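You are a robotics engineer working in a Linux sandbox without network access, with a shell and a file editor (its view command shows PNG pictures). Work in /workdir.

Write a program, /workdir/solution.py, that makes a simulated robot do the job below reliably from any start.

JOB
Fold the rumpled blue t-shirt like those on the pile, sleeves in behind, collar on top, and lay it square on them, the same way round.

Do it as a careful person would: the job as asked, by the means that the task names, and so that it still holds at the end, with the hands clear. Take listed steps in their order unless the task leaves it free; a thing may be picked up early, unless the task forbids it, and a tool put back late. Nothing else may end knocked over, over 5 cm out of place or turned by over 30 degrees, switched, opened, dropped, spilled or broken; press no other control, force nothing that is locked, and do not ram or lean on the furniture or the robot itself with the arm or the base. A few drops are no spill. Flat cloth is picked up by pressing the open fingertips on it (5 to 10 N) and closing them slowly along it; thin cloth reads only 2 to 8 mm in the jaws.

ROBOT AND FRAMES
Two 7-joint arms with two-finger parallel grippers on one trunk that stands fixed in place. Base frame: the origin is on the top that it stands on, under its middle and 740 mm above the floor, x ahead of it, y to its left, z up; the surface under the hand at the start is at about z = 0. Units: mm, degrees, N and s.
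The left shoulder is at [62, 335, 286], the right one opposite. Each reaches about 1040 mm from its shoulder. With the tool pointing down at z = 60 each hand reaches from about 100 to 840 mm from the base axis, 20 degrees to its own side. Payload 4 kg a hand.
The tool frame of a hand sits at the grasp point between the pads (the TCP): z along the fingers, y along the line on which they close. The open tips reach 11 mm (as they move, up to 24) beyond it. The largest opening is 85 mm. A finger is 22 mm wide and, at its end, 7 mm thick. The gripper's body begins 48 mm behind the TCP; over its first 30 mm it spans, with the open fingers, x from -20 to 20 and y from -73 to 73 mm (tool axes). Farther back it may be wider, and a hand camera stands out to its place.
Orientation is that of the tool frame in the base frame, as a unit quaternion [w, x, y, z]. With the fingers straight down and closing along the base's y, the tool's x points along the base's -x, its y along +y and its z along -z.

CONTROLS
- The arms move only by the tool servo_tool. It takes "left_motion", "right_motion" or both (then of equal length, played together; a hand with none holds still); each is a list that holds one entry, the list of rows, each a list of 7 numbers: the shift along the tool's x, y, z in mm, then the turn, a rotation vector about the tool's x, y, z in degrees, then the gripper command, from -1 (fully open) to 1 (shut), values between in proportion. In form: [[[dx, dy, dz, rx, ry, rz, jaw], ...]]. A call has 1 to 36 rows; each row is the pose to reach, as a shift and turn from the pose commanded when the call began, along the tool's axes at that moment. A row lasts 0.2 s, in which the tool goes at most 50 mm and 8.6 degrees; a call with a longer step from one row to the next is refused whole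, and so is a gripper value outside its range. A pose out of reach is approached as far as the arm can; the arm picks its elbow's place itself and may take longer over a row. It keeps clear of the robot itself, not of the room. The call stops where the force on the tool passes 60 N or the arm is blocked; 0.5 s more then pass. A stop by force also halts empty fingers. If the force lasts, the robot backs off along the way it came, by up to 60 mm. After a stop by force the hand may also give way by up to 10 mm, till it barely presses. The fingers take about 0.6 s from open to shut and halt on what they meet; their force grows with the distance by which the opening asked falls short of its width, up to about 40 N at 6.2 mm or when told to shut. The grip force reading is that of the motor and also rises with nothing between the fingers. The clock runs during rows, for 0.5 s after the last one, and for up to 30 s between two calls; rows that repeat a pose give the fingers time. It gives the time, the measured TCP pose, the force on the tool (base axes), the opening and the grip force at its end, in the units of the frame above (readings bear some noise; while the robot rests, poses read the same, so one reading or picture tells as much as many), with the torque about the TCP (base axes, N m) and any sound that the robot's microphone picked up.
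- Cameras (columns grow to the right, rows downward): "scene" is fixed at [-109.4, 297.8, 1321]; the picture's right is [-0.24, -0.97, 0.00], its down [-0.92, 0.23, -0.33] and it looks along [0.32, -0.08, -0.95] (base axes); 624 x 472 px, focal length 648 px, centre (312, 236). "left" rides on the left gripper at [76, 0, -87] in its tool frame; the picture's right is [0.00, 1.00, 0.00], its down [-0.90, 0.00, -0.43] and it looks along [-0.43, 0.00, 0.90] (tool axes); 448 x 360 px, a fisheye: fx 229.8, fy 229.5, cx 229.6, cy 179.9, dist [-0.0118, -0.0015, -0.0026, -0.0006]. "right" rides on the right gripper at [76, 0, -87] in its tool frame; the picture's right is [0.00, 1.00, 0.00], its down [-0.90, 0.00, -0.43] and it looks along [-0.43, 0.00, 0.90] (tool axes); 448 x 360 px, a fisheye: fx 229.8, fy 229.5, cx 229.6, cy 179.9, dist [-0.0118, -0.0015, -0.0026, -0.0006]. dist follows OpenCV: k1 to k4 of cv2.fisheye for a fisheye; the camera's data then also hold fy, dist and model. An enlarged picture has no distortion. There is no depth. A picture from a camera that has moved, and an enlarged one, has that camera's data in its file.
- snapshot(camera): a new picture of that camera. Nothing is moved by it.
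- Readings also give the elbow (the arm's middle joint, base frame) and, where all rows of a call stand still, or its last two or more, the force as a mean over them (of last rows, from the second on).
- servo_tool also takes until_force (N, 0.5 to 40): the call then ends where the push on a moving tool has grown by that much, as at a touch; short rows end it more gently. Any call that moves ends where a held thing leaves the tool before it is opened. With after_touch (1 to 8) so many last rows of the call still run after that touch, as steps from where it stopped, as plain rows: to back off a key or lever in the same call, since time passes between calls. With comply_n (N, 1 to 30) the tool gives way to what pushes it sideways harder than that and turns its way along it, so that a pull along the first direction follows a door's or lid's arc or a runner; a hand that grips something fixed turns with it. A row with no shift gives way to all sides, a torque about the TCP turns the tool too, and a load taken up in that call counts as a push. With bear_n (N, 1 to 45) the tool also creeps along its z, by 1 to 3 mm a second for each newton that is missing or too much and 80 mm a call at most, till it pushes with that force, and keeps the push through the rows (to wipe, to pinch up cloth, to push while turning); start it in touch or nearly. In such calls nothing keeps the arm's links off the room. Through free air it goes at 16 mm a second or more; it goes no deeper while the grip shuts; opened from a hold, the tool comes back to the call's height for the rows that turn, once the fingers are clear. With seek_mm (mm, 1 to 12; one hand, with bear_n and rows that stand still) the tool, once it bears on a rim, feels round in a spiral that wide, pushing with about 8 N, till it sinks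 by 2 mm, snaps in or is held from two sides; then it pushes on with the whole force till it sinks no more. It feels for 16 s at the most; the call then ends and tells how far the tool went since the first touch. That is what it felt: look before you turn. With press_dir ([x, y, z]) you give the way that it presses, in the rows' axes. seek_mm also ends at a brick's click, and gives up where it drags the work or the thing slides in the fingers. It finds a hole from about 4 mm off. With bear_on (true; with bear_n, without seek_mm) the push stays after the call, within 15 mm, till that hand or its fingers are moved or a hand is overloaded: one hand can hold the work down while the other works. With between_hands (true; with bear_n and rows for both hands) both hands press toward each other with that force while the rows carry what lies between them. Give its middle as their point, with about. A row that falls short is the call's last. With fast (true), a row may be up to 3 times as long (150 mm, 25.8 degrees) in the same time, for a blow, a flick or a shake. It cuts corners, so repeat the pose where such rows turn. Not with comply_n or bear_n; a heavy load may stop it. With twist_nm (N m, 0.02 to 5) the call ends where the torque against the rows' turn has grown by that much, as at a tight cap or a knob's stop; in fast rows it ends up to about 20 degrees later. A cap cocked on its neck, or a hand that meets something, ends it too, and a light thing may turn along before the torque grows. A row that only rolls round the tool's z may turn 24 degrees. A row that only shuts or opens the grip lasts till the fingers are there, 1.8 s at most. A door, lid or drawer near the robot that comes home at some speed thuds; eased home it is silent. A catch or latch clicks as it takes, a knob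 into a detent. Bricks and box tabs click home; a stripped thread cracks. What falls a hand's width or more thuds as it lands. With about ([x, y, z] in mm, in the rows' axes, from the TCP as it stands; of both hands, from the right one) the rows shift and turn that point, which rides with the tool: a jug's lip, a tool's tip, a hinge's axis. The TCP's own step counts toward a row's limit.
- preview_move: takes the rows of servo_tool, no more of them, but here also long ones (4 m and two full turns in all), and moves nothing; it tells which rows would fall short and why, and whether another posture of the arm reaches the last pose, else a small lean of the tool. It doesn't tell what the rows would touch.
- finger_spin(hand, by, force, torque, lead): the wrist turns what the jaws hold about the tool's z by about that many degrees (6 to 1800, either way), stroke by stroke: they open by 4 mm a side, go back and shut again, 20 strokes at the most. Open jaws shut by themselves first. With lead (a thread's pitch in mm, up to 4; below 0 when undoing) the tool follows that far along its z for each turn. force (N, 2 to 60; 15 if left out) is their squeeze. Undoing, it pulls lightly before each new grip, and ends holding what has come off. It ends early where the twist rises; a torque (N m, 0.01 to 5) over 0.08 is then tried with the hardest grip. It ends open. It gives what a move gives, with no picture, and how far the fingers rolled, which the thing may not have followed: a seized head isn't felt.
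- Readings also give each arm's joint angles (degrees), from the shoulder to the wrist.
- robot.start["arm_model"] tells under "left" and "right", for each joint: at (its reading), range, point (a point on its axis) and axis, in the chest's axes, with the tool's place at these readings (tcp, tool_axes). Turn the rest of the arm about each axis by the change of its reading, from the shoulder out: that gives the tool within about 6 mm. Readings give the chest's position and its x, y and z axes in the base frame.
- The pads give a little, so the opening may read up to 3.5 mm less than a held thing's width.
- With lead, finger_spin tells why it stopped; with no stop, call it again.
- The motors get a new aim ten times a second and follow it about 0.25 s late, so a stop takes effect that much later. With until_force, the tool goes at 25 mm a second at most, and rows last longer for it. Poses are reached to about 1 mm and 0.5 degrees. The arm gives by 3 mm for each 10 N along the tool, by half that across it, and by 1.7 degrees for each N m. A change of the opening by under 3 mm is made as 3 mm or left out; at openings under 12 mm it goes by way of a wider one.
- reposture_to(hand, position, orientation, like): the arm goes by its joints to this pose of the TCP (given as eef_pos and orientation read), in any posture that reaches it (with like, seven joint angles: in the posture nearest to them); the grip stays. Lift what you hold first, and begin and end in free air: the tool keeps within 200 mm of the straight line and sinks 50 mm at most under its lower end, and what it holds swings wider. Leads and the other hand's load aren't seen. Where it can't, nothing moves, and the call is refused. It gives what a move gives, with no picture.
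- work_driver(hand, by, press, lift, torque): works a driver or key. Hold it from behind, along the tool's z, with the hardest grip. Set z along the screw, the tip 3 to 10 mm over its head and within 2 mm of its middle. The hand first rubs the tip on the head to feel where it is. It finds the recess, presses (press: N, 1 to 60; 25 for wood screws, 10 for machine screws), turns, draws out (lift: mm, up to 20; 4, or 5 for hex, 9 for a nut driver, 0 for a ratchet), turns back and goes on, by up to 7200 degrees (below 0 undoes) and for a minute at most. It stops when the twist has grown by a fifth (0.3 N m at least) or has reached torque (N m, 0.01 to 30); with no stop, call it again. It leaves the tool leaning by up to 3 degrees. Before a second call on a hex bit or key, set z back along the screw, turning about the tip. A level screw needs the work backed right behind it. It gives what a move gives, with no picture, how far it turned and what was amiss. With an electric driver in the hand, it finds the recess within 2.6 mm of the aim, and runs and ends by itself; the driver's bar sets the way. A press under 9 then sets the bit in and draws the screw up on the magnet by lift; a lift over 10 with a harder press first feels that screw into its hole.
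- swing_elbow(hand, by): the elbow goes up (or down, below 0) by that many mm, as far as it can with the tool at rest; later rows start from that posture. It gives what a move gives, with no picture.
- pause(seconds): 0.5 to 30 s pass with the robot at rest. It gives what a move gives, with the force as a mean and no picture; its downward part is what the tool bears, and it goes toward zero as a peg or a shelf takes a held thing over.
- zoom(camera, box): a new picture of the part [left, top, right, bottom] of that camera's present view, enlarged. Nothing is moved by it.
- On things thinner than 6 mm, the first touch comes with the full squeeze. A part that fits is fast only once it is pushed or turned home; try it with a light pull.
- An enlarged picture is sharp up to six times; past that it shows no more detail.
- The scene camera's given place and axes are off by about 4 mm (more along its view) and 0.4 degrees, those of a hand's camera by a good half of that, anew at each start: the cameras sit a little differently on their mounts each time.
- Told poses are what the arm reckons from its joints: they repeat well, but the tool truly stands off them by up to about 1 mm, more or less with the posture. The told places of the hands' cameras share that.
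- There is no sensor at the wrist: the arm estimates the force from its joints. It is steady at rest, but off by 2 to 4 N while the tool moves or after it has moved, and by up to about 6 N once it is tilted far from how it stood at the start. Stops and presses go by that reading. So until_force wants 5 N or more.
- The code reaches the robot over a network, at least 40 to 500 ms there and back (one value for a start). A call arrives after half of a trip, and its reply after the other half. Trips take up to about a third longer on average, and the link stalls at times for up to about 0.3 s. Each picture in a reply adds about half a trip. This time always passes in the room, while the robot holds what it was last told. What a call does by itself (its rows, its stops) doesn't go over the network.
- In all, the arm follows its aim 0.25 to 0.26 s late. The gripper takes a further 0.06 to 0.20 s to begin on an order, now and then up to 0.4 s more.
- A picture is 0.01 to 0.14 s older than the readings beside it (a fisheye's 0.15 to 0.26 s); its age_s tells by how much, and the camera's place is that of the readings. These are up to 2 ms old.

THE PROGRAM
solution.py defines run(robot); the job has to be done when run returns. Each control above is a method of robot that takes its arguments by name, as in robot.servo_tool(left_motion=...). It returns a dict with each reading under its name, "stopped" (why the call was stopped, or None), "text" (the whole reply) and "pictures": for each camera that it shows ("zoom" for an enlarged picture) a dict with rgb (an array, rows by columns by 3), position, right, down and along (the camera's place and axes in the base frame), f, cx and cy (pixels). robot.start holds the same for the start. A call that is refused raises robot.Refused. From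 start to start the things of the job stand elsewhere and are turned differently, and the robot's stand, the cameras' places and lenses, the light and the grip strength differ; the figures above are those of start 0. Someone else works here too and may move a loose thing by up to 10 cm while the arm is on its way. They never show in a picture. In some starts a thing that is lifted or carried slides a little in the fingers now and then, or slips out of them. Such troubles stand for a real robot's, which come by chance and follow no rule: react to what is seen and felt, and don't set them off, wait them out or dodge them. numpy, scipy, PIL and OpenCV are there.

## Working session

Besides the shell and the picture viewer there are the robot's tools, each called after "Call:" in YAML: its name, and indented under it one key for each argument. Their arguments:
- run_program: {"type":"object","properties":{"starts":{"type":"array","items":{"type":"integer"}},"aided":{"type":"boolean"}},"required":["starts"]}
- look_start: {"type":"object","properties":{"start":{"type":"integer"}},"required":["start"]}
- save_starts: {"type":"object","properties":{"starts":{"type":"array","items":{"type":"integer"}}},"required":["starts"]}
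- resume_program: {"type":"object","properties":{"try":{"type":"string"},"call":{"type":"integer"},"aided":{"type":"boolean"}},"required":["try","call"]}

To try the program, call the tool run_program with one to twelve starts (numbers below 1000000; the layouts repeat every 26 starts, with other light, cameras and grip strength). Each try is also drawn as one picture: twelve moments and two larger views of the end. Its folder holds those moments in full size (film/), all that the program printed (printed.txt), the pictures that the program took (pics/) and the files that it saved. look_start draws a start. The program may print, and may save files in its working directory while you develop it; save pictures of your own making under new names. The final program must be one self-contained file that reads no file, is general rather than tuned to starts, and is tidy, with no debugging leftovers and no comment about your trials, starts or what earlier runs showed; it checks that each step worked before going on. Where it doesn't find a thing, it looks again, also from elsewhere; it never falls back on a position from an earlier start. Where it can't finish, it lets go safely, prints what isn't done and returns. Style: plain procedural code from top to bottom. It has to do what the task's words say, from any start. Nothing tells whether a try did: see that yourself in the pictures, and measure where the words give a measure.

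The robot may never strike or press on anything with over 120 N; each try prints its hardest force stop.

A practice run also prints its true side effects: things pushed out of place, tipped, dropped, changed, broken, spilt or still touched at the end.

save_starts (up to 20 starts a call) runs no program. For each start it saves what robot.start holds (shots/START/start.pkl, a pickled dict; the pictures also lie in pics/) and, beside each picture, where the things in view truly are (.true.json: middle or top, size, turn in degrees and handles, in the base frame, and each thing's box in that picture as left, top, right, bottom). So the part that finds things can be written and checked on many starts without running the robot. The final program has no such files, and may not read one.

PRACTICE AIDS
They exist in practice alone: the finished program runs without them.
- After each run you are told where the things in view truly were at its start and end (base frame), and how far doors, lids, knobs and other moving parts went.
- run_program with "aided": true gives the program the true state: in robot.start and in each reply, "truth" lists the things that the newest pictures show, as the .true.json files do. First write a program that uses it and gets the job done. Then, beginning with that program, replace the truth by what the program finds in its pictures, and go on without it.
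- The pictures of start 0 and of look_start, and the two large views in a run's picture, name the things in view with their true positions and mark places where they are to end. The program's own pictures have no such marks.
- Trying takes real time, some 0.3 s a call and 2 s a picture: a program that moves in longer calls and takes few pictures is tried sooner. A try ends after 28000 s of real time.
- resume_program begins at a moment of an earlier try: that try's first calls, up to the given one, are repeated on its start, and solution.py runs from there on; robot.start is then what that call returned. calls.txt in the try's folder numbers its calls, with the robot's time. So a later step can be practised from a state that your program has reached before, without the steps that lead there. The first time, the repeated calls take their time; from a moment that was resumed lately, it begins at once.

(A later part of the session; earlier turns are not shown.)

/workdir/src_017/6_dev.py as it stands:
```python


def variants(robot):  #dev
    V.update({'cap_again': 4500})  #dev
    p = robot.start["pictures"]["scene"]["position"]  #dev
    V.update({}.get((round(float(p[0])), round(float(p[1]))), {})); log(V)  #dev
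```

```bash
cd /workdir; cat src/5_job.py src/6_dev.py; cat mk.sh
```

```text
# ------------------------------------------------------------------ the steps of the job

def glance(stands):
    """Pictures from hands at (degrees outward, radius, yaw outward)."""
    move(leg({hand: aim(rig["base"][hand] + radius * turn(out * OUTWARD[hand]), LOOK_Z, yaw * OUTWARD[hand], OPEN, 0j)
              for hand, (out, radius, yaw) in stands.items()}, 100), leg({}, rows=2))
    return [photo(hand) for hand in stands]


def survey():
    """Find the table, the bench beside it, the pile and roughly the shirt."""
    unwind(0)
    pictures = []
    for out, radius in ((30, 380), (-15, 380), (75, 380), (160, 330)):
        if "pile" in world:
            break
        pictures += glance(dict.fromkeys(HANDS, (out, radius, out)))
        if out < 75:
            continue
        for hand in HANDS:
            if out < 90 and rig["dazzled"][OTHER[hand]] and not rig["dazzled"][hand]:
                pictures += glance({hand: (-65, 560, 0)})
        clear = [picture for picture in pictures if not glaring(picture)]
        views = [plan_view(picture, 0) for picture in (clear if len(clear) > 3 else pictures)]
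        world["table"] = find_table(views)
        world["on_table"] = inside(world["table"], PLAN) > 0
        world["bench"] = find_bench([plan_view(picture, BENCH_Z) for picture in clear or pictures])
        log("table", fr(world["table"][0]), ri(world["table"][1:]), "bench", fr(world["bench"][0]), ri(world["bench"][1:]))  #dev
        cloth = np.any([view["cloth"] for view in views], axis=0) & world["on_table"]
        printed = np.any([opened(view["print"], 3) for view in views], axis=0) & world["on_table"]
        for centre in patches(printed) + (patches(opened(cloth, 21)) if out > 90 else []):
            if "pile" not in world:
                locate_pile(centre)
    if "pile" not in world:
        raise RuntimeError("I can't find the pile")
    loose = opened(cloth & (inside(pile_box(), PLAN) < -40), 21)
    if not loose.any():
        raise RuntimeError("I can't find the shirt")
    return PLAN[loose]


def locate_pile(centre):
    for _ in range(2):
        frame = find_pile(view_of(centre + 230 * turn(np.arange(0, 360, 45)), PILE_Z - 5), centre)
        if frame:
            world["pile"] = frame
            if abs(pile_box()[0][0] - centre) < 60:
                return
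            centre = pile_box()[0][0]


def ring(points, margin=30):
    """A few points round a set of points."""
    ways = turn(np.arange(0, 360, 30))
    return points[np.argmax((points / ways[:, None]).real, axis=1)] + margin * ways


def seek_shirt(points):
    """A view of the loose shirt, which is looked for at points and then all over the table."""
    parts = [place(world["table"][0], along + mesh([-250, 250], [-300, 300])) for along in (0, 350, -350)]
    for area in (ring(points), *parts):
        view = find_shirt(view_of(area))
        if view["pile_moved"]:
            log("PILE MOVED")  #dev
            locate_pile(pile_box()[0][0])
            view = find_shirt(view)
        if view["shirt"].any():
            return view
    return None


def see_shirt(points):
    """A view of the loose shirt, which is expected at points, with its yoke and its chest where they show; or None."""
    for _ in range(3):
        view = seek_shirt(points)
        if view is None:
            break
        view["yoke"], view["edges"] = find_yoke(view)
        view["chest"] = find_print(view, view["shirt"])
        if view["yoke"] or view["chest"]:
            points = place(view["yoke"], top_edge(np.linspace(-250, 250, 9))) if view["yoke"] else place(view["chest"], mesh([-200, -WAIST_LINE], [-230, 230]))
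            if sample(view["seen"], points).all():
                break
            continue
        cut = ndimage.binary_dilation(view["shirt"]) & ~view["seen"] & world["on_table"]
        if cut.sum() * CELL < 200:
            break
        points = np.r_[PLAN[view["shirt"]], PLAN[cut] + 0.3 * (PLAN[cut] - PLAN[view["shirt"]].mean())]
    return view


def take_heap(view):
    """Take a heap by its top. Tells the hand."""
    eye = complex(*view["eye"][:2])
    centre = eye + 0.9 * (PLAN[view["shirt"]].mean() - eye)
    hand = min(HANDS, key=lambda h: strain(h, centre, 190) + 15 * (h == sleeve_hand()))
    log("heap", hand, ri(centre))  #dev
    move(leg({hand: aim(centre, 240, heading(hand, centre), OPEN, 0j), OTHER[hand]: rest(OTHER[hand])}, 100),
         leg({hand: aim(z=130)}, 60), leg({hand: aim(z=72)}, 25), leg({hand: aim(gap=20)}, rows=2), leg({hand: aim(gap=SHUT)}))
    check_hold(hand)
    return hand


def corner_for(hand, view, target=None):
    """The cost and the place of pinching a corner of the shirt: near target, or else far out."""
    cloth = view["shirt"] | ~view["known"]
    depth = depth_in(cloth)
    rim = PLAN[view["shirt"] & (depth > 12) & (depth < 16)]
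    if not len(rim):
        rim = PLAN[view["shirt"]]
    out = abs(rim - PLAN[view["shirt"]].mean())
    cost = 0.3 * (out.max() - out) if target is None else 1.5 * abs(rim - target)
    cost += 500 * sample(ndimage.uniform_filter(cloth.astype(np.float32), 45), rim)
    cost += 5 * crowding(rim, 25) + 3 * hindrance(rim, 15) + 2 * strain(hand, rim, 250, 750)
    cost += sum(3 * over(60, abs(rim - point)) for point in world["missed"][-3:])
    return cost.min(), rim[np.argmin(cost)]


def take_corner(view, hand, point):
    """Pinch the shirt at a point by its outline."""
    world["missed"].append(point)
    move(leg({OTHER[hand]: rest(OTHER[hand])}, 100))
    pinch({hand: point}, {hand: any_closing(hand, point, 1j * (point - PLAN[view["shirt"]].mean()))})
    world["missed"].pop()


def trail(holder, top, first=()):
    """Hang the shirt from one hand and lay its lowest part on the table.

    Tells the tip of that tail, the way in which it was drawn, and the length that hung.
    """
    taker, run, sink = OTHER[holder], 430, 310

    def cost(frame):
        total = sum(crowding(place(frame, s), 120) for s in (30, 110, 190)) + crowding(place(frame, 300), 60) + crowding(place(frame, run), 20) / 2
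        total = total + 3 * sum(strain(taker, place(frame, s), 300, 690) for s in (20, 190)) + sum(by_bench(place(frame, s), 90) for s in (0, run)) / 2
        total = total + 3 * sum(strain(holder, place(frame, s), 250, 720) for s in (0, run / 2, run))
        total = total + 3 * clash({taker: place(frame, 190), holder: place(frame, run)})
        return total + 0.1 * abs(place(frame, run) - rig["base"][holder]) + 0.1 * abs(frame[0] - rig["base"][taker]) + 0.03 * abs(frame[0] - spot(holder))

    frame, worst = best_frame(cost)
    log("trail", holder, fr(frame), "cost %.0f" % worst)  #dev
    rig["busy"] = place(frame, np.array([0, run / 2, run]))
    _, stand = look(place(frame, mesh([-70, 260], [-110, 110])), hands=[taker])
    start = frame[0]
    legs = [*first, leg({holder: aim(z=max(rig["state"][holder][2], 200))}, 60),
            leg({holder: aim(start, min(top + 80, 800), heading(holder, start), lean=0j), taker: stand}, 80), leg({}, rows=2)]
    for _ in range(3):
        move(*legs, *[leg({holder: aim(place(frame, share * run), top - share * sink)}, 55) for share in (0, 0.25, 0.5, 0.75, 1)])
        check_hold(holder)
        points = local(frame, PLAN[find_shirt(plan_view(photo(taker)))["shirt"]])
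        points = points[(abs(points.imag) < 200) & (points.real > -200)]
        landing = np.min(points.real, initial=run)
        length = top - landing * sink / run
        log("tail top %.0f landing %.0f" % (top, landing))  #dev
        if landing < -50 and top < 700:
            top = min(top + 250, 790)
        elif landing > 220:
            top = max(length + 50 if landing < 330 else top - 230, sink + 90)
        else:
            tip = points[np.argmin(points.real)]
            return place(frame, points[abs(points - tip) < 32].mean()), frame[1], length
        legs = [leg({holder: aim(start, min(top + 60, 800))}, 80), leg({}, rows=2)]
    raise RuntimeError("no tail of the shirt shows on the table")


def tauten(grips, most):
    """Draw the hands apart till the cloth between them pulls. Tells the grips, as far apart as they then are."""
    span = abs(spot("left") - spot("right"))
    move(pair_leg(spanned(spots(), span + most), rig["state"]["left"][2], 5), until_force=6)
    check_hold(*HANDS)
    log("taut %.0f from %.0f, grips %.0f" % (abs(spot("left") - spot("right")) - 5, span, abs(grips["left"] - grips["right"])))  #dev
    return spanned(grips, abs(spot("left") - spot("right")) - 5)


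def lift(shift, z):
    """Raise what both hands have pinched, toward the bulk of the cloth."""
    move(leg(both(z=60), 35), pair_leg({hand: spot(hand) + shift for hand in HANDS}, z, 60))
    check_hold(*HANDS)


def carry(*legs):
    """Move the hanging shirt and let it come to rest."""
    move(*legs, leg({}, rows=3))
    check_hold(*HANDS)


def laying(frame, grips, path):
    """Legs that take the grips through a path of (offset in the frame, z)."""
    return [pair_leg(placed(frame, grips, offset), z) for offset, z in path]


def lay(legs):
    move(*legs, leg(both(gap=36), rows=2))
    draw_out(HANDS)


def plan_spread(half, sleeve):
    """Where to lay a shirt that hangs by a sleeve and a hem corner, so that its shoulders or its free sleeve can be taken.

    Tells the cost, the frame of the held line at the end, and each hand's side in it.
    """
    landmarks = np.array([-80 + 330j, -239 + 270j, -330 + 150j, -345 - 40j, -100 + 315j, -355 - 5j, -365 - 165j])

    def cost(frame, side):
        grips = apart(side * half)
        total = 1.5 * path_cost(frame, grips, [-SPREAD_RUN], [-180, 0])
        total = total + sum(overhang(point, 0) for point in placed(frame, grips).values())
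        total = total + sum(2 * overhang(place(frame, point), most) for most, points in
                            ((-100, [0]), (0, [-200j, 200j]), (150, mesh([-380], [-250, 250])), (150, mesh([-SPREAD_RUN], [-130, 130]))) for point in points)
        total = total + swept_cost(frame, -SPREAD_RUN, 0, half, 85) + 120 * over(frame[1].real)
        for hand in HANDS:
            *neck, one, other, tip = (place(frame, point) for point in (landmarks if side * OUTWARD[hand] > 0 else landmarks.conj()))
            bad = sum(crowding(point, 45) for point in neck) + 2 * crowding(other, 60)
            bad = bad + hindrance(one, 25) + hindrance(other, 25) + 2 * either_way(one, other, 280, 720)
            bad = bad + 0.6 * (crowding(tip, 50) + by_bench(tip, 25))
            total = total + (1.0 if hand == sleeve else 0.15) * np.minimum(bad, 250 + 0.1 * bad)
        return total

    (frame, worst), side = min(((best_frame(lambda f: cost(f, side)), side) for side in (1, -1)), key=lambda option: option[0][1])
    return worst, frame, side


def spread(hang, sleeve):
    """Draw the shirt taut between the hands and lay it down. Tells the stage and where it lies."""
    worst, frame, side = plan_spread(hang / 2, sleeve)
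    log("spread", sleeve, fr(frame), side, "cost %.0f" % worst); V["sleeve"] = sleeve  #dev
    slack, wider = (placed(frame, apart(side * span / 2), 120 - SPREAD_RUN) for span in (hang - 170, hang - 110))
    low = min(HANDS, key=lambda hand: rig["state"][hand][2])
    move(leg({low: aim(z=150)}, 60), leg({hand: aim(point, 560, heading(hand, point)) for hand, point in slack.items()}, 70, paired=True),
         pair_leg(wider, 560, 30))
    check_hold(*HANDS)
    grips = tauten(apart(side), 190)
    world["held"] = frame, abs(grips["left"] - grips["right"])
    lay(laying(frame, grips, ((-SPREAD_RUN, 510), (5 - SPREAD_RUN, 425), (-SPREAD_RUN / 2, 232), (0, 40))))
    return "spread", place(frame, mesh([-420, -80], grips[sleeve].imag * np.array([1, -0.6])))


def shake_out(holder, top, sleeve, at_end=False):
    """Pass the lowest point from hand to hand till a sleeve and the far corner of the hem are held, and lay the shirt out.

    The hand named sleeve is likely to get the sleeve. The first grip is kept only if it is at an end of the shirt.
    """
    first = ()
    for attempt in range(6):
        tip, way, length = trail(holder, top, first)
        taker = OTHER[holder]
        log("tip", ri(tip), "hang %.0f" % length)  #dev
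        try:
            pinch({taker: tip}, {taker: any_closing(taker, tip, 1j * way)})
        except RuntimeError:
            let_go([taker])
            first = ()
            continue
        if length > 715 - 30 * over(attempt, 1) and holds(holder) and at_end:
            return spread(length, sleeve)
        first = [leg({holder: aim(gap=OPEN), taker: aim(z=70)}, rows=3),
                 leg({holder: aim(spot(holder) + 30 * way, max(rig["state"][holder][2] + 60, 330)), taker: aim(z=200)}, 70)]
        holder, top, at_end = taker, 790, True
    raise RuntimeError("the shirt doesn't hang out")


def shoulder_grips(view):
    """Where each hand takes a shoulder, on the table and in the frame of the shirt face up, and the cost of reaching there.

    The farther out the shoulders are taken, the flatter the shirt hangs.
    """
    pattern, up = along_line(top_edge(np.arange(NECK_HALF, WIDE_GRIP + 2.0))), face_up(view, view["yoke"])
    at = np.flatnonzero(pattern.imag > 180)[::-3]
    on_table, in_frame = view["edges"][:, at] - 13 * view["yoke"][1], pattern[at] - 13
    single = np.minimum(2 * crowding(on_table, 15), 70) + hindrance(on_table, 5)
    options = []
    for hands in (HANDS, HANDS[::-1]):
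        reach = pair_cost(dict(zip(hands, (on_table[0][:, None], on_table[1]))), 230, 770) + np.add.outer(*single)
        cost = reach - 0.5 * np.add.outer(in_frame.imag, in_frame.imag)
        i, j = np.unravel_index(np.argmin(cost), cost.shape)
        grips = dict(zip(hands, (in_frame[i].conj(), in_frame[j]) if up else (in_frame[i], in_frame[j].conj())))
        awkward = 3 * over(world["flat"][np.sign(grips["left"].imag)], 150)
        options.append((cost[i, j] + 0.25 * world["flat"][np.sign(grips["left"].imag)] + awkward,
                        dict(zip(hands, (on_table[0, i], on_table[1, j]))), grips, reach[i, j] + awkward))
    return min(options, key=lambda option: option[0])[1:]


def plan_flat(grips):
    """Where to lay the shirt flat from these grips, so that its chest shows and its waist can be taken.

    Tells the cost, the frame and how far the hands travel. With little room, the hem stays crumpled below the waist.
    """
    def cost(frame, run):
        start = grips["left"].real - run
        total = 2 * path_cost(frame, grips, [-run], [-180, 0]) + 3 * sum(overhang(point, -10) for point in placed(frame, grips).values())
        total = total + np.minimum(*(2.5 * pinch_cost(placed(frame, apart(side * 205), -WAIST_LINE), frame[1], 20)
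                                     + 0.3 * world["doubled"][side] for side in (1, -1)))
        total = total + 3 * sum(crowding(place(frame, p), 15) for p in mesh([-170, -235], [-100, 0, 100]))
        total = total + 0.5 * sum(crowding(place(frame, p), 15) for p in mesh([-300, -400], [-SHIRT_HALF, 0, SHIRT_HALF]))
< truncated lines 296-363 >
...ion, cost in world["sides"].items():
        start, end = placed(frame, side_grips(*option)), placed(world["pile"], side_grips(*option))
        for hand, spin in spin_to(start, end).items():
            cost = cost + over(abs(wrist_turn(hand, start[hand], 1j * frame[1], spin) + spin), 150)
        costs[option] = cost + pinch_cost(start, 1j * frame[1], margin) + 0.3 * over(abs(swing(start, end)), 90)
    return costs


def waist_grips(frame, edges):
    """Where each hand takes the flat shirt on the line of the fold, and the cost of reaching there."""
    across = edges[:, None] - np.arange(SHIRT_HALF - WIDE_GRIP, 110, 8)
    in_frame = 1j * across * [[1], [-1]]
    on_table = place(frame, in_frame - WAIST_LINE)
    options = []
    for hands in (HANDS, HANDS[::-1]):
        reach = pinch_cost(dict(zip(hands, (on_table[0][:, None], on_table[1]))), frame[1], 0)
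        cost = reach - 0.4 * np.add.outer(*across) + 0.25 * world["doubled"][OUTWARD[hands[0]]]
        best = np.unravel_index(np.argmin(cost), cost.shape)
        options.append((cost[best], dict(zip(hands, on_table[[0, 1], best])), dict(zip(hands, in_frame[[0, 1], best])), reach[best]))
    return min(options, key=lambda option: option[0])[1:]


def plan_doubled(grips):
    """Where to lay the doubled shirt from these grips, so that a side fold can be taken."""
    def cost(frame):
        total = path_cost(frame, grips, [70], [-100, -210, 25 - WAIST_LINE])
        total = total + 2.5 * np.minimum.reduce(list(side_options(frame, 20).values()))
        total = total + sum(crowding(place(frame, p), 35) for p in mesh([-150, -220, -FOLD_LENGTH], [-100, 100]))
        total = total + 0.3 * sum(crowding(place(frame, p), 20) for p in (73j, -73j, *mesh([-90, -230, -FOLD_LENGTH], [-SHIRT_HALF, SHIRT_HALF])))
        total = total + 0.5 * pile_cost(frame, -FOLD_LENGTH, -20, SHIRT_HALF, 20)
        total = total + sum(overhang(place(frame, p), 70) for p in mesh([70, -FOLD_LENGTH], [-SHIRT_HALF, SHIRT_HALF]))
        return total + swept_cost(frame, -FOLD_LENGTH, 50, SHIRT_HALF, 55) + 0.1 * swept_cost(frame, -290, -100, SLEEVE_HALF, 50)

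    return best_frame(cost)


def fold_length(frame, points, grips):
    """Hang the flat shirt by its waist and lay it down doubled, with its hem behind."""
    goal, worst = plan_doubled(grips)
    hang = WAIST_LINE - NARROW / 2
    log("length fold", fr(frame), ri(list(points.values())), ri(list(grips.values())), "to", fr(goal), "cost %.0f" % worst)  #dev
    pinch(points, dict.fromkeys(HANDS, frame[1]), goals=placed(goal, grips, -hang))
    lift(0, hang + 70)
    grips = tauten(grips, 40)
    carry(pair_leg(placed(goal, grips, 65), hang + 90, 55))
    lay(laying(goal, grips, ((70, hang + 35), (-hang / 2, hang / 2 - 15), (15 - hang, 25), (-hang, 20))))
    world["laid"] = goal  #dev
    return "doubled", place(goal, mesh([20, -FOLD_LENGTH - 20], [-280, 280]))


def take_hem(hand, point, way):
    """Pinch farther along a way till the jaws hold the hem under the chest too. Tells how much farther."""
    farther = 0
    while farther < 30 and rig["reading"][hand + "_opening"] < DOUBLE_FOLD:
        farther += 15
        log("hem missed", rig["reading"][hand + "_opening"])  #dev
        with suppress(RuntimeError):
            move(leg({hand: aim(gap=NARROW)}, rows=4), bear_n=5)
        gather({hand: point}, [leg({hand: aim(z=rig["state"][hand][2] + 30, gap=NARROW)}, 20), leg({hand: aim(point + farther * way)})], press=10)
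    return farther


def fold_sides(frame, length):
    """Hang the doubled shirt by one side fold and lay it on the pile with both sides behind."""
    locate_pile(pile_box()[0][0])
    V["k"] = V.get("k", int(abs(frame[0]) * 10)) + 1; V.update(hemgrip=(33, 46)[V["k"] % 2], press=(7, 10)[V["k"] // 2 % 2]); log("VAR", V["hemgrip"], V["press"])  #dev
    costs = side_options(frame)
    side, collar_hand = min(costs, key=costs.get)
    grips = side_grips(side, collar_hand, length)
    pile = place(world["pile"], (length - FOLD_LENGTH) / 2 + 3), world["pile"][1]
    log("side fold", fr(frame), side, collar_hand, "cost %.0f" % min(costs.values()), ri(list(placed(frame, grips).values())), "to", fr(pile), ri(list(placed(pile, grips).values())))  #dev
    pinch(placed(frame, grips), dict.fromkeys(HANDS, 1j * frame[1]), goals=placed(pile, grips), press=V.get("press", 9))
    grips[collar_hand] -= take_hem(collar_hand, place(frame, grips[collar_hand]), -frame[1])
    lift(-200j * side * frame[1], NEAR_LINE + SLEEVE_HALF + 40)
    grips = tauten(grips, 24)
    rig["gates"] = gates(placed(pile, grips, -1j * side * NEAR_LINE))
    there, down = to_pile(pile, grips)
    carry(*there, leg({}, rows=7))
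    photo("left"); photo("right")  #dev
    lay(down)
    return "piled", None


def put_down():
    """Lower whatever is held to a free part of the table and let go. Tells where."""
    free = PLAN[::8, ::8].ravel()
    centre = free[np.argmin(crowding(free, 260) + sum(strain(hand, free, 300, 650) for hand in HANDS))]
    for attempt in range(4):
        order = sorted(HANDS, key=lambda hand: (holds(hand), rig["state"][hand][2]))
        try:
            if attempt > 1:
                move(leg({order[0]: aim(gap=NARROW)}, rows=3))
                unwind(0)
                rig["gates"] = []
            elif attempt or max(inside(world["bench"], point) for point in spots().values()) > -BENCH_GAP:
                move(leg({hand: aim(spot(hand) + 40 * unit(centre - spot(hand)), rig["state"][hand][2] + 40) for hand in HANDS}, 20))
            come_back()
            for hand in order:
                if holds(hand) and not holds(OTHER[hand]):
                    move(leg({hand: aim(z=max(rig["state"][hand][2], 700))}))
                    move(leg({OTHER[hand]: rest(OTHER[hand])}, 80), leg({hand: aim(centre, 760, heading(hand, centre), lean=0j)}, 60),
                         leg({}, rows=3), leg({hand: aim(z=120)}, 60))
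                let_go([hand], NARROW)
            break
        except RuntimeError as trouble:
            log("PUT DOWN", attempt, trouble)  #dev
            print("Stopped while putting the shirt down:", trouble)
    return centre + mesh([-250, 250], [-250, 250])


def start_over(stage, view):
    """Take the shirt up where the shaking has the best chance, and shake it out.

    A sleeve tip is best, with the hand from which the later steps go well; then a corner of the hem; then any corner.
    Farthest from the line by which it was spread lies a sleeve tip, or the hem if both sleeves were held.
    """
    points = PLAN[view["shirt"]]
    if world.pop("heap", False) and len(points) * CELL ** 2 < HEAP_AREA and abs(points - points.mean()).max() < 230:
        holder = take_heap(view)
        return shake_out(holder, 520, OTHER[holder])
    options, ends = [], [] if stage == "doubled" else find_ends(view)
    if stage == "spread" and not ends:
        frame, span = world["held"]
        ends = [(points[np.argmin(local(frame, points).real)], int(span > 725))]
        log("   apex")  #dev
    for (end, side), hand in product([(None, 1)] + ends, HANDS):
        cost, point = corner_for(hand, view, end)
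        at_end, sleeve = end is not None and abs(point - end) < 70, hand if side else OTHER[hand]
        cost += world["spread"][sleeve] + (320 if not at_end else min(world["flat"][side * OUTWARD[hand]], 200) if side else 150)
        options.append((cost, hand, point, sleeve, at_end))
        log("   option", hand, end is not None and ri(end), side, ri(point), at_end, int(cost))  #dev
    _, hand, point, sleeve, at_end = min(options, key=lambda option: option[0])
    log("corner", hand, ri(point), "sleeve", sleeve, at_end)  #dev
    take_corner(view, hand, point)
    return shake_out(hand, 790, sleeve, at_end)


def next_step(stage, view):
    """Do the next step of the folding if the shirt lies right for it. Tells the new stage and where the shirt then lies, or None."""
    yoke, chest = view["yoke"], view["chest"]
    laid = world.pop("laid", None)  #dev
    if laid: log("expected", stage, fr(laid), *[f and (ri(local(laid, f[0])), round(bearing(f[1] / laid[1]))) for f in (yoke, chest)])  #dev
    if chest and yoke and abs(chest[0] - yoke[0]) < 15:
        chest = (chest[0] + yoke[0]) / 2, unit(chest[1] + yoke[1])
    if stage == "doubled" and (chest or yoke and face_up(view, yoke)):
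        frame = chest or yoke
        length, skew = cross_fold(view, frame) or (FOLD_LENGTH, 0)
        sides = side_edges(view, frame, 300)
        log("lengths %.0f skew %.1f" % (length, skew), ri(sides))  #dev
        if abs(length - FOLD_LENGTH) < 15 and abs(skew) < 4 and sides.min() > 200:
            return fold_sides((frame[0], frame[1] * turn(skew / 2)), length)
    if stage == "flat" and chest:
        sides = side_edges(view, chest, WAIST_LINE)
        points, grips, cost = waist_grips(chest, sides)
        log("waist", ri(sides), "cost %.0f" % cost)  #dev
        if sides.min() > 188 and sides.sum() > 430 and cost < 80:
            return fold_length(chest, points, grips)
    if stage != "doubled" and yoke and shoulders_clear(view):
        points, grips, cost = shoulder_grips(view)
        log("shoulders cost %.0f" % cost, np.sign(grips["left"].imag))  #dev
        if cost < 90:
            return lay_flat(view, points, grips)
    return None


def take_off_pile():
    """Pinch the shirt that lies on the pile at a place in easy reach, near a shoulder. Tells the hand."""
    points = place(world["pile"], mesh(np.arange(-60, -330, -20), np.arange(-100, 101, 20)))
    wish = 0.1 * abs(points - place(world["pile"], -70 + 100j)) + sum(5 * over(70, abs(points - point)) for point in world["missed"][-3:])
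    costs = {hand: wish + strain(hand, points) + 30 * (hand != sleeve_hand()) for hand in HANDS}
    hand = min(HANDS, key=lambda h: costs[h].min())
    point = points[np.argmin(costs[hand])]
    log("off pile", hand, ri(point))  #dev
    world["missed"].append(point)
    unwind(20)
    move(leg({OTHER[hand]: rest(OTHER[hand])}, 100))
    pinch({hand: point}, {hand: any_closing(hand, point, world["pile"][1] * 1j ** len(world["missed"]))}, gap=70, press=10)
    world["missed"].pop()
    return hand


def lies_square():
    """Whether the folded shirt lies square on the pile, with nothing sticking out."""
    points = place(pile_box()[0], mesh([-220, 220], [-180, 180]))
    for shift in (0, 150j, -150j):
        view = view_of(points + shift * world["pile"][1], PILE_Z + 17)
        chest = find_print(view, inside(pile_box(), PLAN) > -40)
        if chest:
            break
    photo("scene")  #dev
    farthest, most = past_pile(view)
    log("final", chest and (ri(local(world["pile"], chest[0])), round(bearing(chest[1] / world["pile"][1]), 1)), "past %.0f sticks %.0f" % (farthest, most), "creases", chest and int(creases(view, chest)))  #dev
    hand = min(HANDS, key=lambda h: abs(spot(h) - complex(*view["eye"][:2])))  #dev
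    c, r, _ = pixels(photo(hand), points, PILE_Z + 15)  #dev
    rig["robot"].zoom(camera=hand, box=[max(0, int(c.min())), max(0, int(r.min())), min(447, int(c.max())), min(359, int(r.max()))])  #dev
    rig["n"] += 1; log(" ", rig["n"], "zoom", hand)  #dev
    if not chest or creases(view, chest) > 450 * (1 + world["redone"]):
        return False
    return abs(chest[0] - world["pile"][0]) < 22 and abs(bearing(chest[1] / world["pile"][1])) < 5 and farthest < 26 and most < 16


def cap(name):  #dev
    if time.time() - rig["t0"] > V.get("cap_" + name, 1e9): raise TimeoutError("CAP")  #dev


def extra(costs):
    return {option: cost - min(costs.values()) for option, cost in costs.items()}


def weigh_hands():
    """What it costs extra to hold which side with which hand in each step, with the pile where it is."""
    world["spread"] = extra({hand: plan_spread(380, hand)[0] + 40 * (hand == "right") for hand in HANDS})
    world["sides"] = extra({(side, hand): 12 * weigh_side(side, hand) for side in (1, -1) for hand in HANDS})
    world["doubled"] = extra({side: plan_doubled(apart(side * WIDE_GRIP))[1] for side in (1, -1)})
    world["flat"] = extra({side: plan_flat(apart(side * 218, -92))[0] for side in (1, -1)})
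    log("weighed", *[{k: int(v) for k, v in world[d].items()} for d in ("spread", "sides", "doubled", "flat")])  #dev


def sleeve_hand():
    return min(HANDS, key=world["spread"].get)


def job():
    """Tells what isn't done, or None."""
    stage, points = "rumpled", survey()
    weigh_hands()
    while True:
        late = rig["reading"]["t"] > TIME_LIMIT
        try:
            if stage == "piled":
                come_back()
                if lies_square() and not (V.get("loop") and not log("SUCCESS")):
                    return None
                if late:
                    return "the shirt is on the pile, but doesn't lie neatly."
                holder = take_off_pile()
                stage, world["redone"] = "rumpled", world["redone"] + 1
                move(leg({holder: aim(z=790)}, 50))
                stage, points = shake_out(holder, 790, holder)
            view = see_shirt(points)
            photo("scene")  #dev
            if view is None:
                if lies_square():
                    return "I can't find the shirt."
                stage = "piled"
                continue
            unwind(20)
            result = next_step(stage, view)
            if late and not result:
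                return "the shirt isn't folded; it lies on the table."
            stage, points = result or start_over(stage, view)
        except RuntimeError as trouble:
            log("TROUBLE", trouble)  #dev
            print("Starting again:", trouble)
            stage, points = "piled" if stage == "piled" else "rumpled", put_down()
            if late:
                return "I was stopped and have let go of the shirt."


def run(robot):
    rig.update(robot=robot, reading=robot.start, state={}, sent={}, base={}, gates=[], dazzled=dict.fromkeys(HANDS, False))
    rig.update(t0=time.time(), n=0); world.clear(); variants(robot)  #dev
    world.update(bench=((5000, 1), 0, 0), heap=True, missed=[], redone=0)
    for hand in HANDS:
        base = np.add(robot.start["arm_model"][hand]["point"][0], robot.start["chest position"])
        rig["base"][hand], rig["state"][hand] = complex(*base[:2]), aim(yaw=0, gap=OPEN)
        resync(hand)
    try:
        undone = job()
    except RuntimeError as trouble:
        undone = "the shirt isn't folded: %s." % trouble
    except Exception:  #dev
        log(traceback.format_exc()); undone = "EXC " + traceback.format_exc()[-100:]  #dev
    print("Not done: " + undone if undone else "The shirt lies folded on the pile.")


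def variants(robot):  #dev
    V.update({'cap_all': 5700, 'loop': 1})  #dev
    p = robot.start["pictures"]["scene"]["position"]  #dev
    V.update({}.get((round(float(p[0])), round(float(p[1]))), {})); log(V)  #dev
#!/bin/sh
cd /workdir; cat src/[1-6]_*.py > solution.py; python3 -m py_compile solution.py
```

```bash
cd /workdir; sed -n 290,366p src/5_job.py; cat src/4_plan.py
```

```text
        start = grips["left"].real - run
        total = 2 * path_cost(frame, grips, [-run], [-180, 0]) + 3 * sum(overhang(point, -10) for point in placed(frame, grips).values())
        total = total + np.minimum(*(2.5 * pinch_cost(placed(frame, apart(side * 205), -WAIST_LINE), frame[1], 20)
                                     + 0.3 * world["doubled"][side] for side in (1, -1)))
        total = total + 3 * sum(crowding(place(frame, p), 15) for p in mesh([-170, -235], [-100, 0, 100]))
        total = total + 0.5 * sum(crowding(place(frame, p), 15) for p in mesh([-300, -400], [-SHIRT_HALF, 0, SHIRT_HALF]))
        total = total + sum(overhang(place(frame, p), 90) for p in mesh([-60, start + 40], [-SHIRT_HALF, SHIRT_HALF]))
        total = total + sum(by_bench(place(frame, p), -50) for p in mesh([start - 20], [-SHIRT_HALF, 0, SHIRT_HALF]))
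        total = total + 0.3 * pile_cost(frame, start, -90, SHIRT_HALF, 10) + swept_cost(frame, start - 40, -100, SHIRT_HALF, 55)
        return total + 0.1 * swept_cost(frame, -290, -150, SLEEVE_HALF, 50) + 0.7 * over(FLAT_RUN, run) - 0.1 * over(run, FLAT_RUN)

    (frame, worst), run = min(((best_frame(lambda f: cost(f, run)), run) for run in FLAT_RUN + np.array([-100, -50, 0, 80])), key=lambda option: option[0][1])
    return worst, frame, run


def lay_flat(view, points, grips):
    """Hang the shirt by its shoulders and lay it flat, face up."""
    middle, gap = sum(points.values()) / 2, 44
    closings = {hand: any_closing(hand, point, view["yoke"][1]) for hand, point in points.items()}
    shifts = {hand: closings[hand] * (unit(middle - point) / closings[hand]).real * gap / 2 for hand, point in points.items()}
    grips = {hand: point - 1j * np.sign(point.imag) * (3 + abs(shifts[hand])) for hand, point in grips.items()}
    worst, goal, run = plan_flat(grips)
    log("lay flat", fr(view["yoke"]), "up" if face_up(view, view["yoke"]) else "down", ri(list(points.values())), ri(list(grips.values())), "to", fr(goal), "cost %.0f" % worst, "run", run, "left", np.sign(grips["left"].imag))  #dev
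    pinch(points, closings, goals=placed(goal, grips), gap=gap, shifts=shifts)
    lift(0.6 * (PLAN[view["shirt"]].mean() - middle), 450)
    grips = tauten(grips, 70 + over(abs(grips["left"] - grips["right"]), abs(points["left"] - points["right"])))
    carry(pair_leg(placed(goal, grips, 0.6 * over(FLAT_RUN, run) - run), 690, 60))
    lay(laying(goal, grips, ((-run, 40 + 0.85 * run), (-run / 2, 40 + 0.42 * run), (0, 35))))
    world["laid"] = goal  #dev
    return "flat", place(goal, mesh([-120, -420], [-250, 250]))


def side_grips(side, collar_hand, length=FOLD_LENGTH):
    """The two places on a side fold by which the doubled shirt is carried; the one at the collar takes the hem too."""
    hem = 2 * length - SHIRT_LENGTH + 6
    return {collar_hand: 1j * side * NEAR_LINE - max(hem, 55) - V.get("hemgrip", 38), OTHER[collar_hand]: 1j * side * NEAR_LINE + 22 - length}


def to_pile(pile, grips):
    """The legs that carry the doubled shirt over the pile, and those that lay its far side outward and its front back over that.

    A hand that can't reach the far edge waits above while the cloth rolls out to it.
    """
    inward, span = -1j * np.sign(grips["left"].imag), abs(grips["left"] - grips["right"])
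    width, sleeve = NEAR_LINE + FAR_LINE, SLEEVE_HALF - FAR_LINE
    ways = np.arange(width + 1)
    reach = {hand: ways[abs(place(pile, grips[hand] + ways * inward) - rig["base"][hand]) < 1040].max(initial=0) for hand in HANDS}
    short = max(min(reach.values()), width - sleeve)

    def at(way, z, step=35):
        return pair_leg(spanned({hand: place(pile, grips[hand] + min(way, reach[hand]) * inward) for hand in HANDS}, span), PILE_Z + z, step)

    path = [(way, 2 * width - 27 - way) for way in sorted({width - sleeve, short, width})] + [(short, short - 27)] * int(short < width)
    return ([pair_leg(gate, width + sleeve + 30) for gate in gates(placed(pile, grips, NEAR_LINE * inward))] + [at(width - sleeve, width + sleeve + 25, 40)],
            [at(*point) for point in path + [(NARROW / 2 + 15, 40), (NARROW / 2, 25)]])


def weigh_side(side, collar_hand):
    """The cost of laying the shirt on the pile by that side fold and with that hand at the collar."""
    grips = side_grips(side, collar_hand)
    legs, ends = sum(to_pile(world["pile"], grips), []), placed(world["pile"], grips)
    now = {hand: np.nan_to_num(goal) for hand, goal in legs[0][0].items()}
    for hand, point in spots(now).items():
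        now[hand][3] = heading(hand, point) + wrist_turn(hand, point, 1j * (spots(now)["left"] - spots(now)["right"]), spin_to(spots(now), ends)[hand])
    paths, worst = rows_of(now, legs[1:])
    radii = np.array([abs(ends[hand] - rig["base"][hand]) for hand in HANDS])
    lean = sum(np.hypot(*paths[hand][-1, 5:]) for hand in HANDS)
    return worst + clash(spots(now)) + 0.4 * lean + (over(radii, 900) + 0.08 * over(radii, 600)).sum()


def side_options(frame, margin=0):
    """For each side fold and each hand at the collar: the cost of carrying from frame to the pile."""
    costs = {}
    for option, cost in world["sides"].items():
        start, end = placed(frame, side_grips(*option)), placed(world["pile"], side_grips(*option))
        for hand, spin in spin_to(start, end).items():
            cost = cost + over(abs(wrist_turn(hand, start[hand], 1j * frame[1], spin) + spin), 150)
# ------------------------------------------------------------------ choosing places
# Costs are in mm by which something is too near, too far or off the table.

def room(points):
    """Distance from the pile, the post's foot and the arms' bases."""
    posts = [abs(points - post) - 50 for post in (0, -80, *rig["base"].values())]
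    return np.minimum.reduce([-in_pile(points), *posts])


def crowding(points, margin):
    return over(margin, room(points)) + over(margin, inside(world["table"], points))


def by_bench(points, margin=0):
    return 3 * over(inside(world["bench"], points), -BENCH_GAP - margin)


def hindrance(points, margin=0):
    """Cost of a hand that is low at points."""
    return by_bench(points, margin) + 3 * over(POST_GAP + margin, off_line(points, 0, -80))


def overhang(points, most):
    """Cost of cloth that reaches more than most past the table's edge, or touches the bench."""
    return over(-most, inside(world["table"], points)) + 2 * over(inside(world["bench"], points), -20)


def off_line(point, start, end):
    share = np.clip(((point - start) / (end - start + 1e-6)).real, 0, 1)
    return abs(start + share * (end - start) - point)


def strain(hand, points, nearest=275, farthest=710):
    """Cost of reaching points; the default range is that of an upright tool on the table."""
    base = rig["base"][hand]
    radius = abs(points - base)
    return (over(nearest, radius) + over(radius, farthest) + 5 * over(OUTWARD[hand] * heading(hand, points), 175)
            + over(130, off_line(POST, base, points)) + over(190, off_line(rig["base"][OTHER[hand]], base, points)))


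def clash(points):
    """Cost of two hands that stand in the way of each other's arms."""
    left, right, bases = points["left"], points["right"], rig["base"]
    gap = np.minimum(off_line(left, bases["right"], right), off_line(right, bases["left"], left))

    def side(point, start, end):
        return np.sign(((point - start) / (end - start + 1e-6)).imag)

    crossed = ((side(left, bases["right"], right) != side(bases["left"], bases["right"], right))
               & (side(right, bases["left"], left) != side(bases["right"], bases["left"], left)))
    gap = np.where(crossed, -gap, gap)
    return over(190, gap) + 3 * over(135, gap)


def pair_cost(points, nearest=160, farthest=820):
    return sum(strain(hand, points[hand], nearest, farthest) for hand in HANDS) + clash(points)


def pinch_cost(points, closing, margin):
    """Cost of pinching with both hands, with a margin for errors; a tool may tilt about the line of closing but not along it."""
    total = pair_cost(points, 160 + margin, 840 - margin)
    for hand, point in points.items():
        out = point - rig["base"][hand]
        tilting = over(250 + margin, abs(out)) + over(abs(out), 730 - margin)
        total = total + (0.15 + abs((unit(out) / closing).real)) * tilting + crowding(point, 25 + margin) + hindrance(point, 5 + margin) / 2
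    return total


def either_way(one, other, nearest, farthest):
    """Cost of taking two points, each with the hand that suits it."""
    return np.minimum(*(pair_cost(dict(zip(hands, (one, other))), nearest, farthest) for hands in (HANDS, HANDS[::-1])))


def covered(frame, start, end, half, margin, points):
    """Cost of points that are under a strip of cloth along a frame, or within margin of it."""
    strip = (place(frame, (start + end) / 2), frame[1]), (end - start) / 2, half
    return sum(over(inside(strip, point), -margin) for point in points)


def swept_cost(*strip):
    depth = covered(*strip, (0, *rig["base"].values()))
    return 2 * depth + 4 * over(depth, 35)


def path_cost(frame, grips, high, low):
    """Cost of a pair of hands that passes offsets in a frame, first high and then low."""
    return (2 * sum(pair_cost(placed(frame, grips, offset)) for offset in (*high, *low))
            + 2 * sum(hindrance(point) + by_bench(point, 10) / 2 for offset in low for point in placed(frame, grips, offset).values()))


def pile_cost(*strip):
    return covered(*strip, place(world["pile"], np.r_[mesh([-33, -FOLD_LENGTH], [-FOLD_HALF, FOLD_HALF]), -FOLD_LENGTH / 2, 0]))


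def any_closing(hand, point, wish):
    """The wished line of closing, or one on which both fingertips touch where the tool has to tilt."""
    out = point - rig["base"][hand]
    return wish / abs(wish) if abs(least_tilt(np.array([abs(out)]), np.zeros(1))[0]) < 3.5 else 1j * out / abs(out)


def apart(half, along=0):
    """Grips in a frame, to both sides of its axis."""
    return {hand: along + 1j * OUTWARD[hand] * half for hand in HANDS}


def placed(frame, points, offset=0):
    return {hand: place(frame, point + offset) for hand, point in points.items()}


def best_frame(cost):
    """The frame on the table with the least cost, and that cost."""
    origins = PLAN[::16, ::16][inside(world["table"], PLAN[::16, ::16]) > -40]
    ways = turn(np.arange(0, 360, 10.0))
    for size in (10, 4, 0):
        frames = np.repeat(origins, len(ways)), np.tile(ways, len(origins))
        costs = cost(frames)
        origin, way = (part[np.argmin(costs)] for part in frames)
        steps = size * np.arange(-4, 5)
        origins, ways = origin + mesh(steps, steps), way * turn(steps / 4)
    return (origin, way), costs.min()


def look(points, z=5, hands=HANDS):
    """Take a picture of points with the empty hand that sees them best."""
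    options = []
    for hand in hands:
        headings = OUTWARD[hand] * np.arange(-80, 171, 10.0)
        radius, out, swivel = (a.ravel() for a in np.meshgrid(np.arange(260, 601, 40.0), headings, np.arange(-90, 91, 30.0)))
        stand = rig["base"][hand] + radius * turn(out)
        eye = stand + 76 * turn(out + swivel)
        seen = (points - eye[:, None]) / turn(out + swivel)[:, None]
        height = LOOK_Z + 110 - z
        cost = (over(seen.real, 0.3 * height) + 0.3 * over(-0.6 * height, seen.real) + 0.7 * over(-0.8 * height, seen.real)
                + over(abs(seen.imag), height)).max(1) + 400 * rig["dazzled"][hand]
        cost += 0.2 * abs(eye - points.mean()) + 0.05 * abs(stand - spot(hand)) + 0.1 * abs(swivel)
        cost += 5 * (over(120, off_line(POST, rig["base"][hand], stand)) + over(150, abs(eye - POST))) + over(abs(out), 100)
        if holds(OTHER[hand]):
            for busy in rig["busy"]:
                cost += 5 * (clash({hand: stand, OTHER[hand]: busy}) + over(250, np.minimum(abs(stand - busy), abs(eye - busy) + 30)))
        i = np.argmin(cost)
        options.append((cost[i], hand, aim(stand[i], LOOK_Z, out[i] + swivel[i], OPEN, 0j)))
    _, hand, goal = min(options, key=lambda option: option[0])
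    return hand, goal


def view_of(points, z=5):
    """A plan view of points, with the other hand out of the way."""
    hand, goal = look(points, z)
    legs = leg({hand: goal, OTHER[hand]: rest(OTHER[hand])}, 100), leg({}, rows=1)
    try:
        move(*legs)
    except RuntimeError:
        unwind(0)
        move(*legs)
    return plan_view(photo(hand), z)
```

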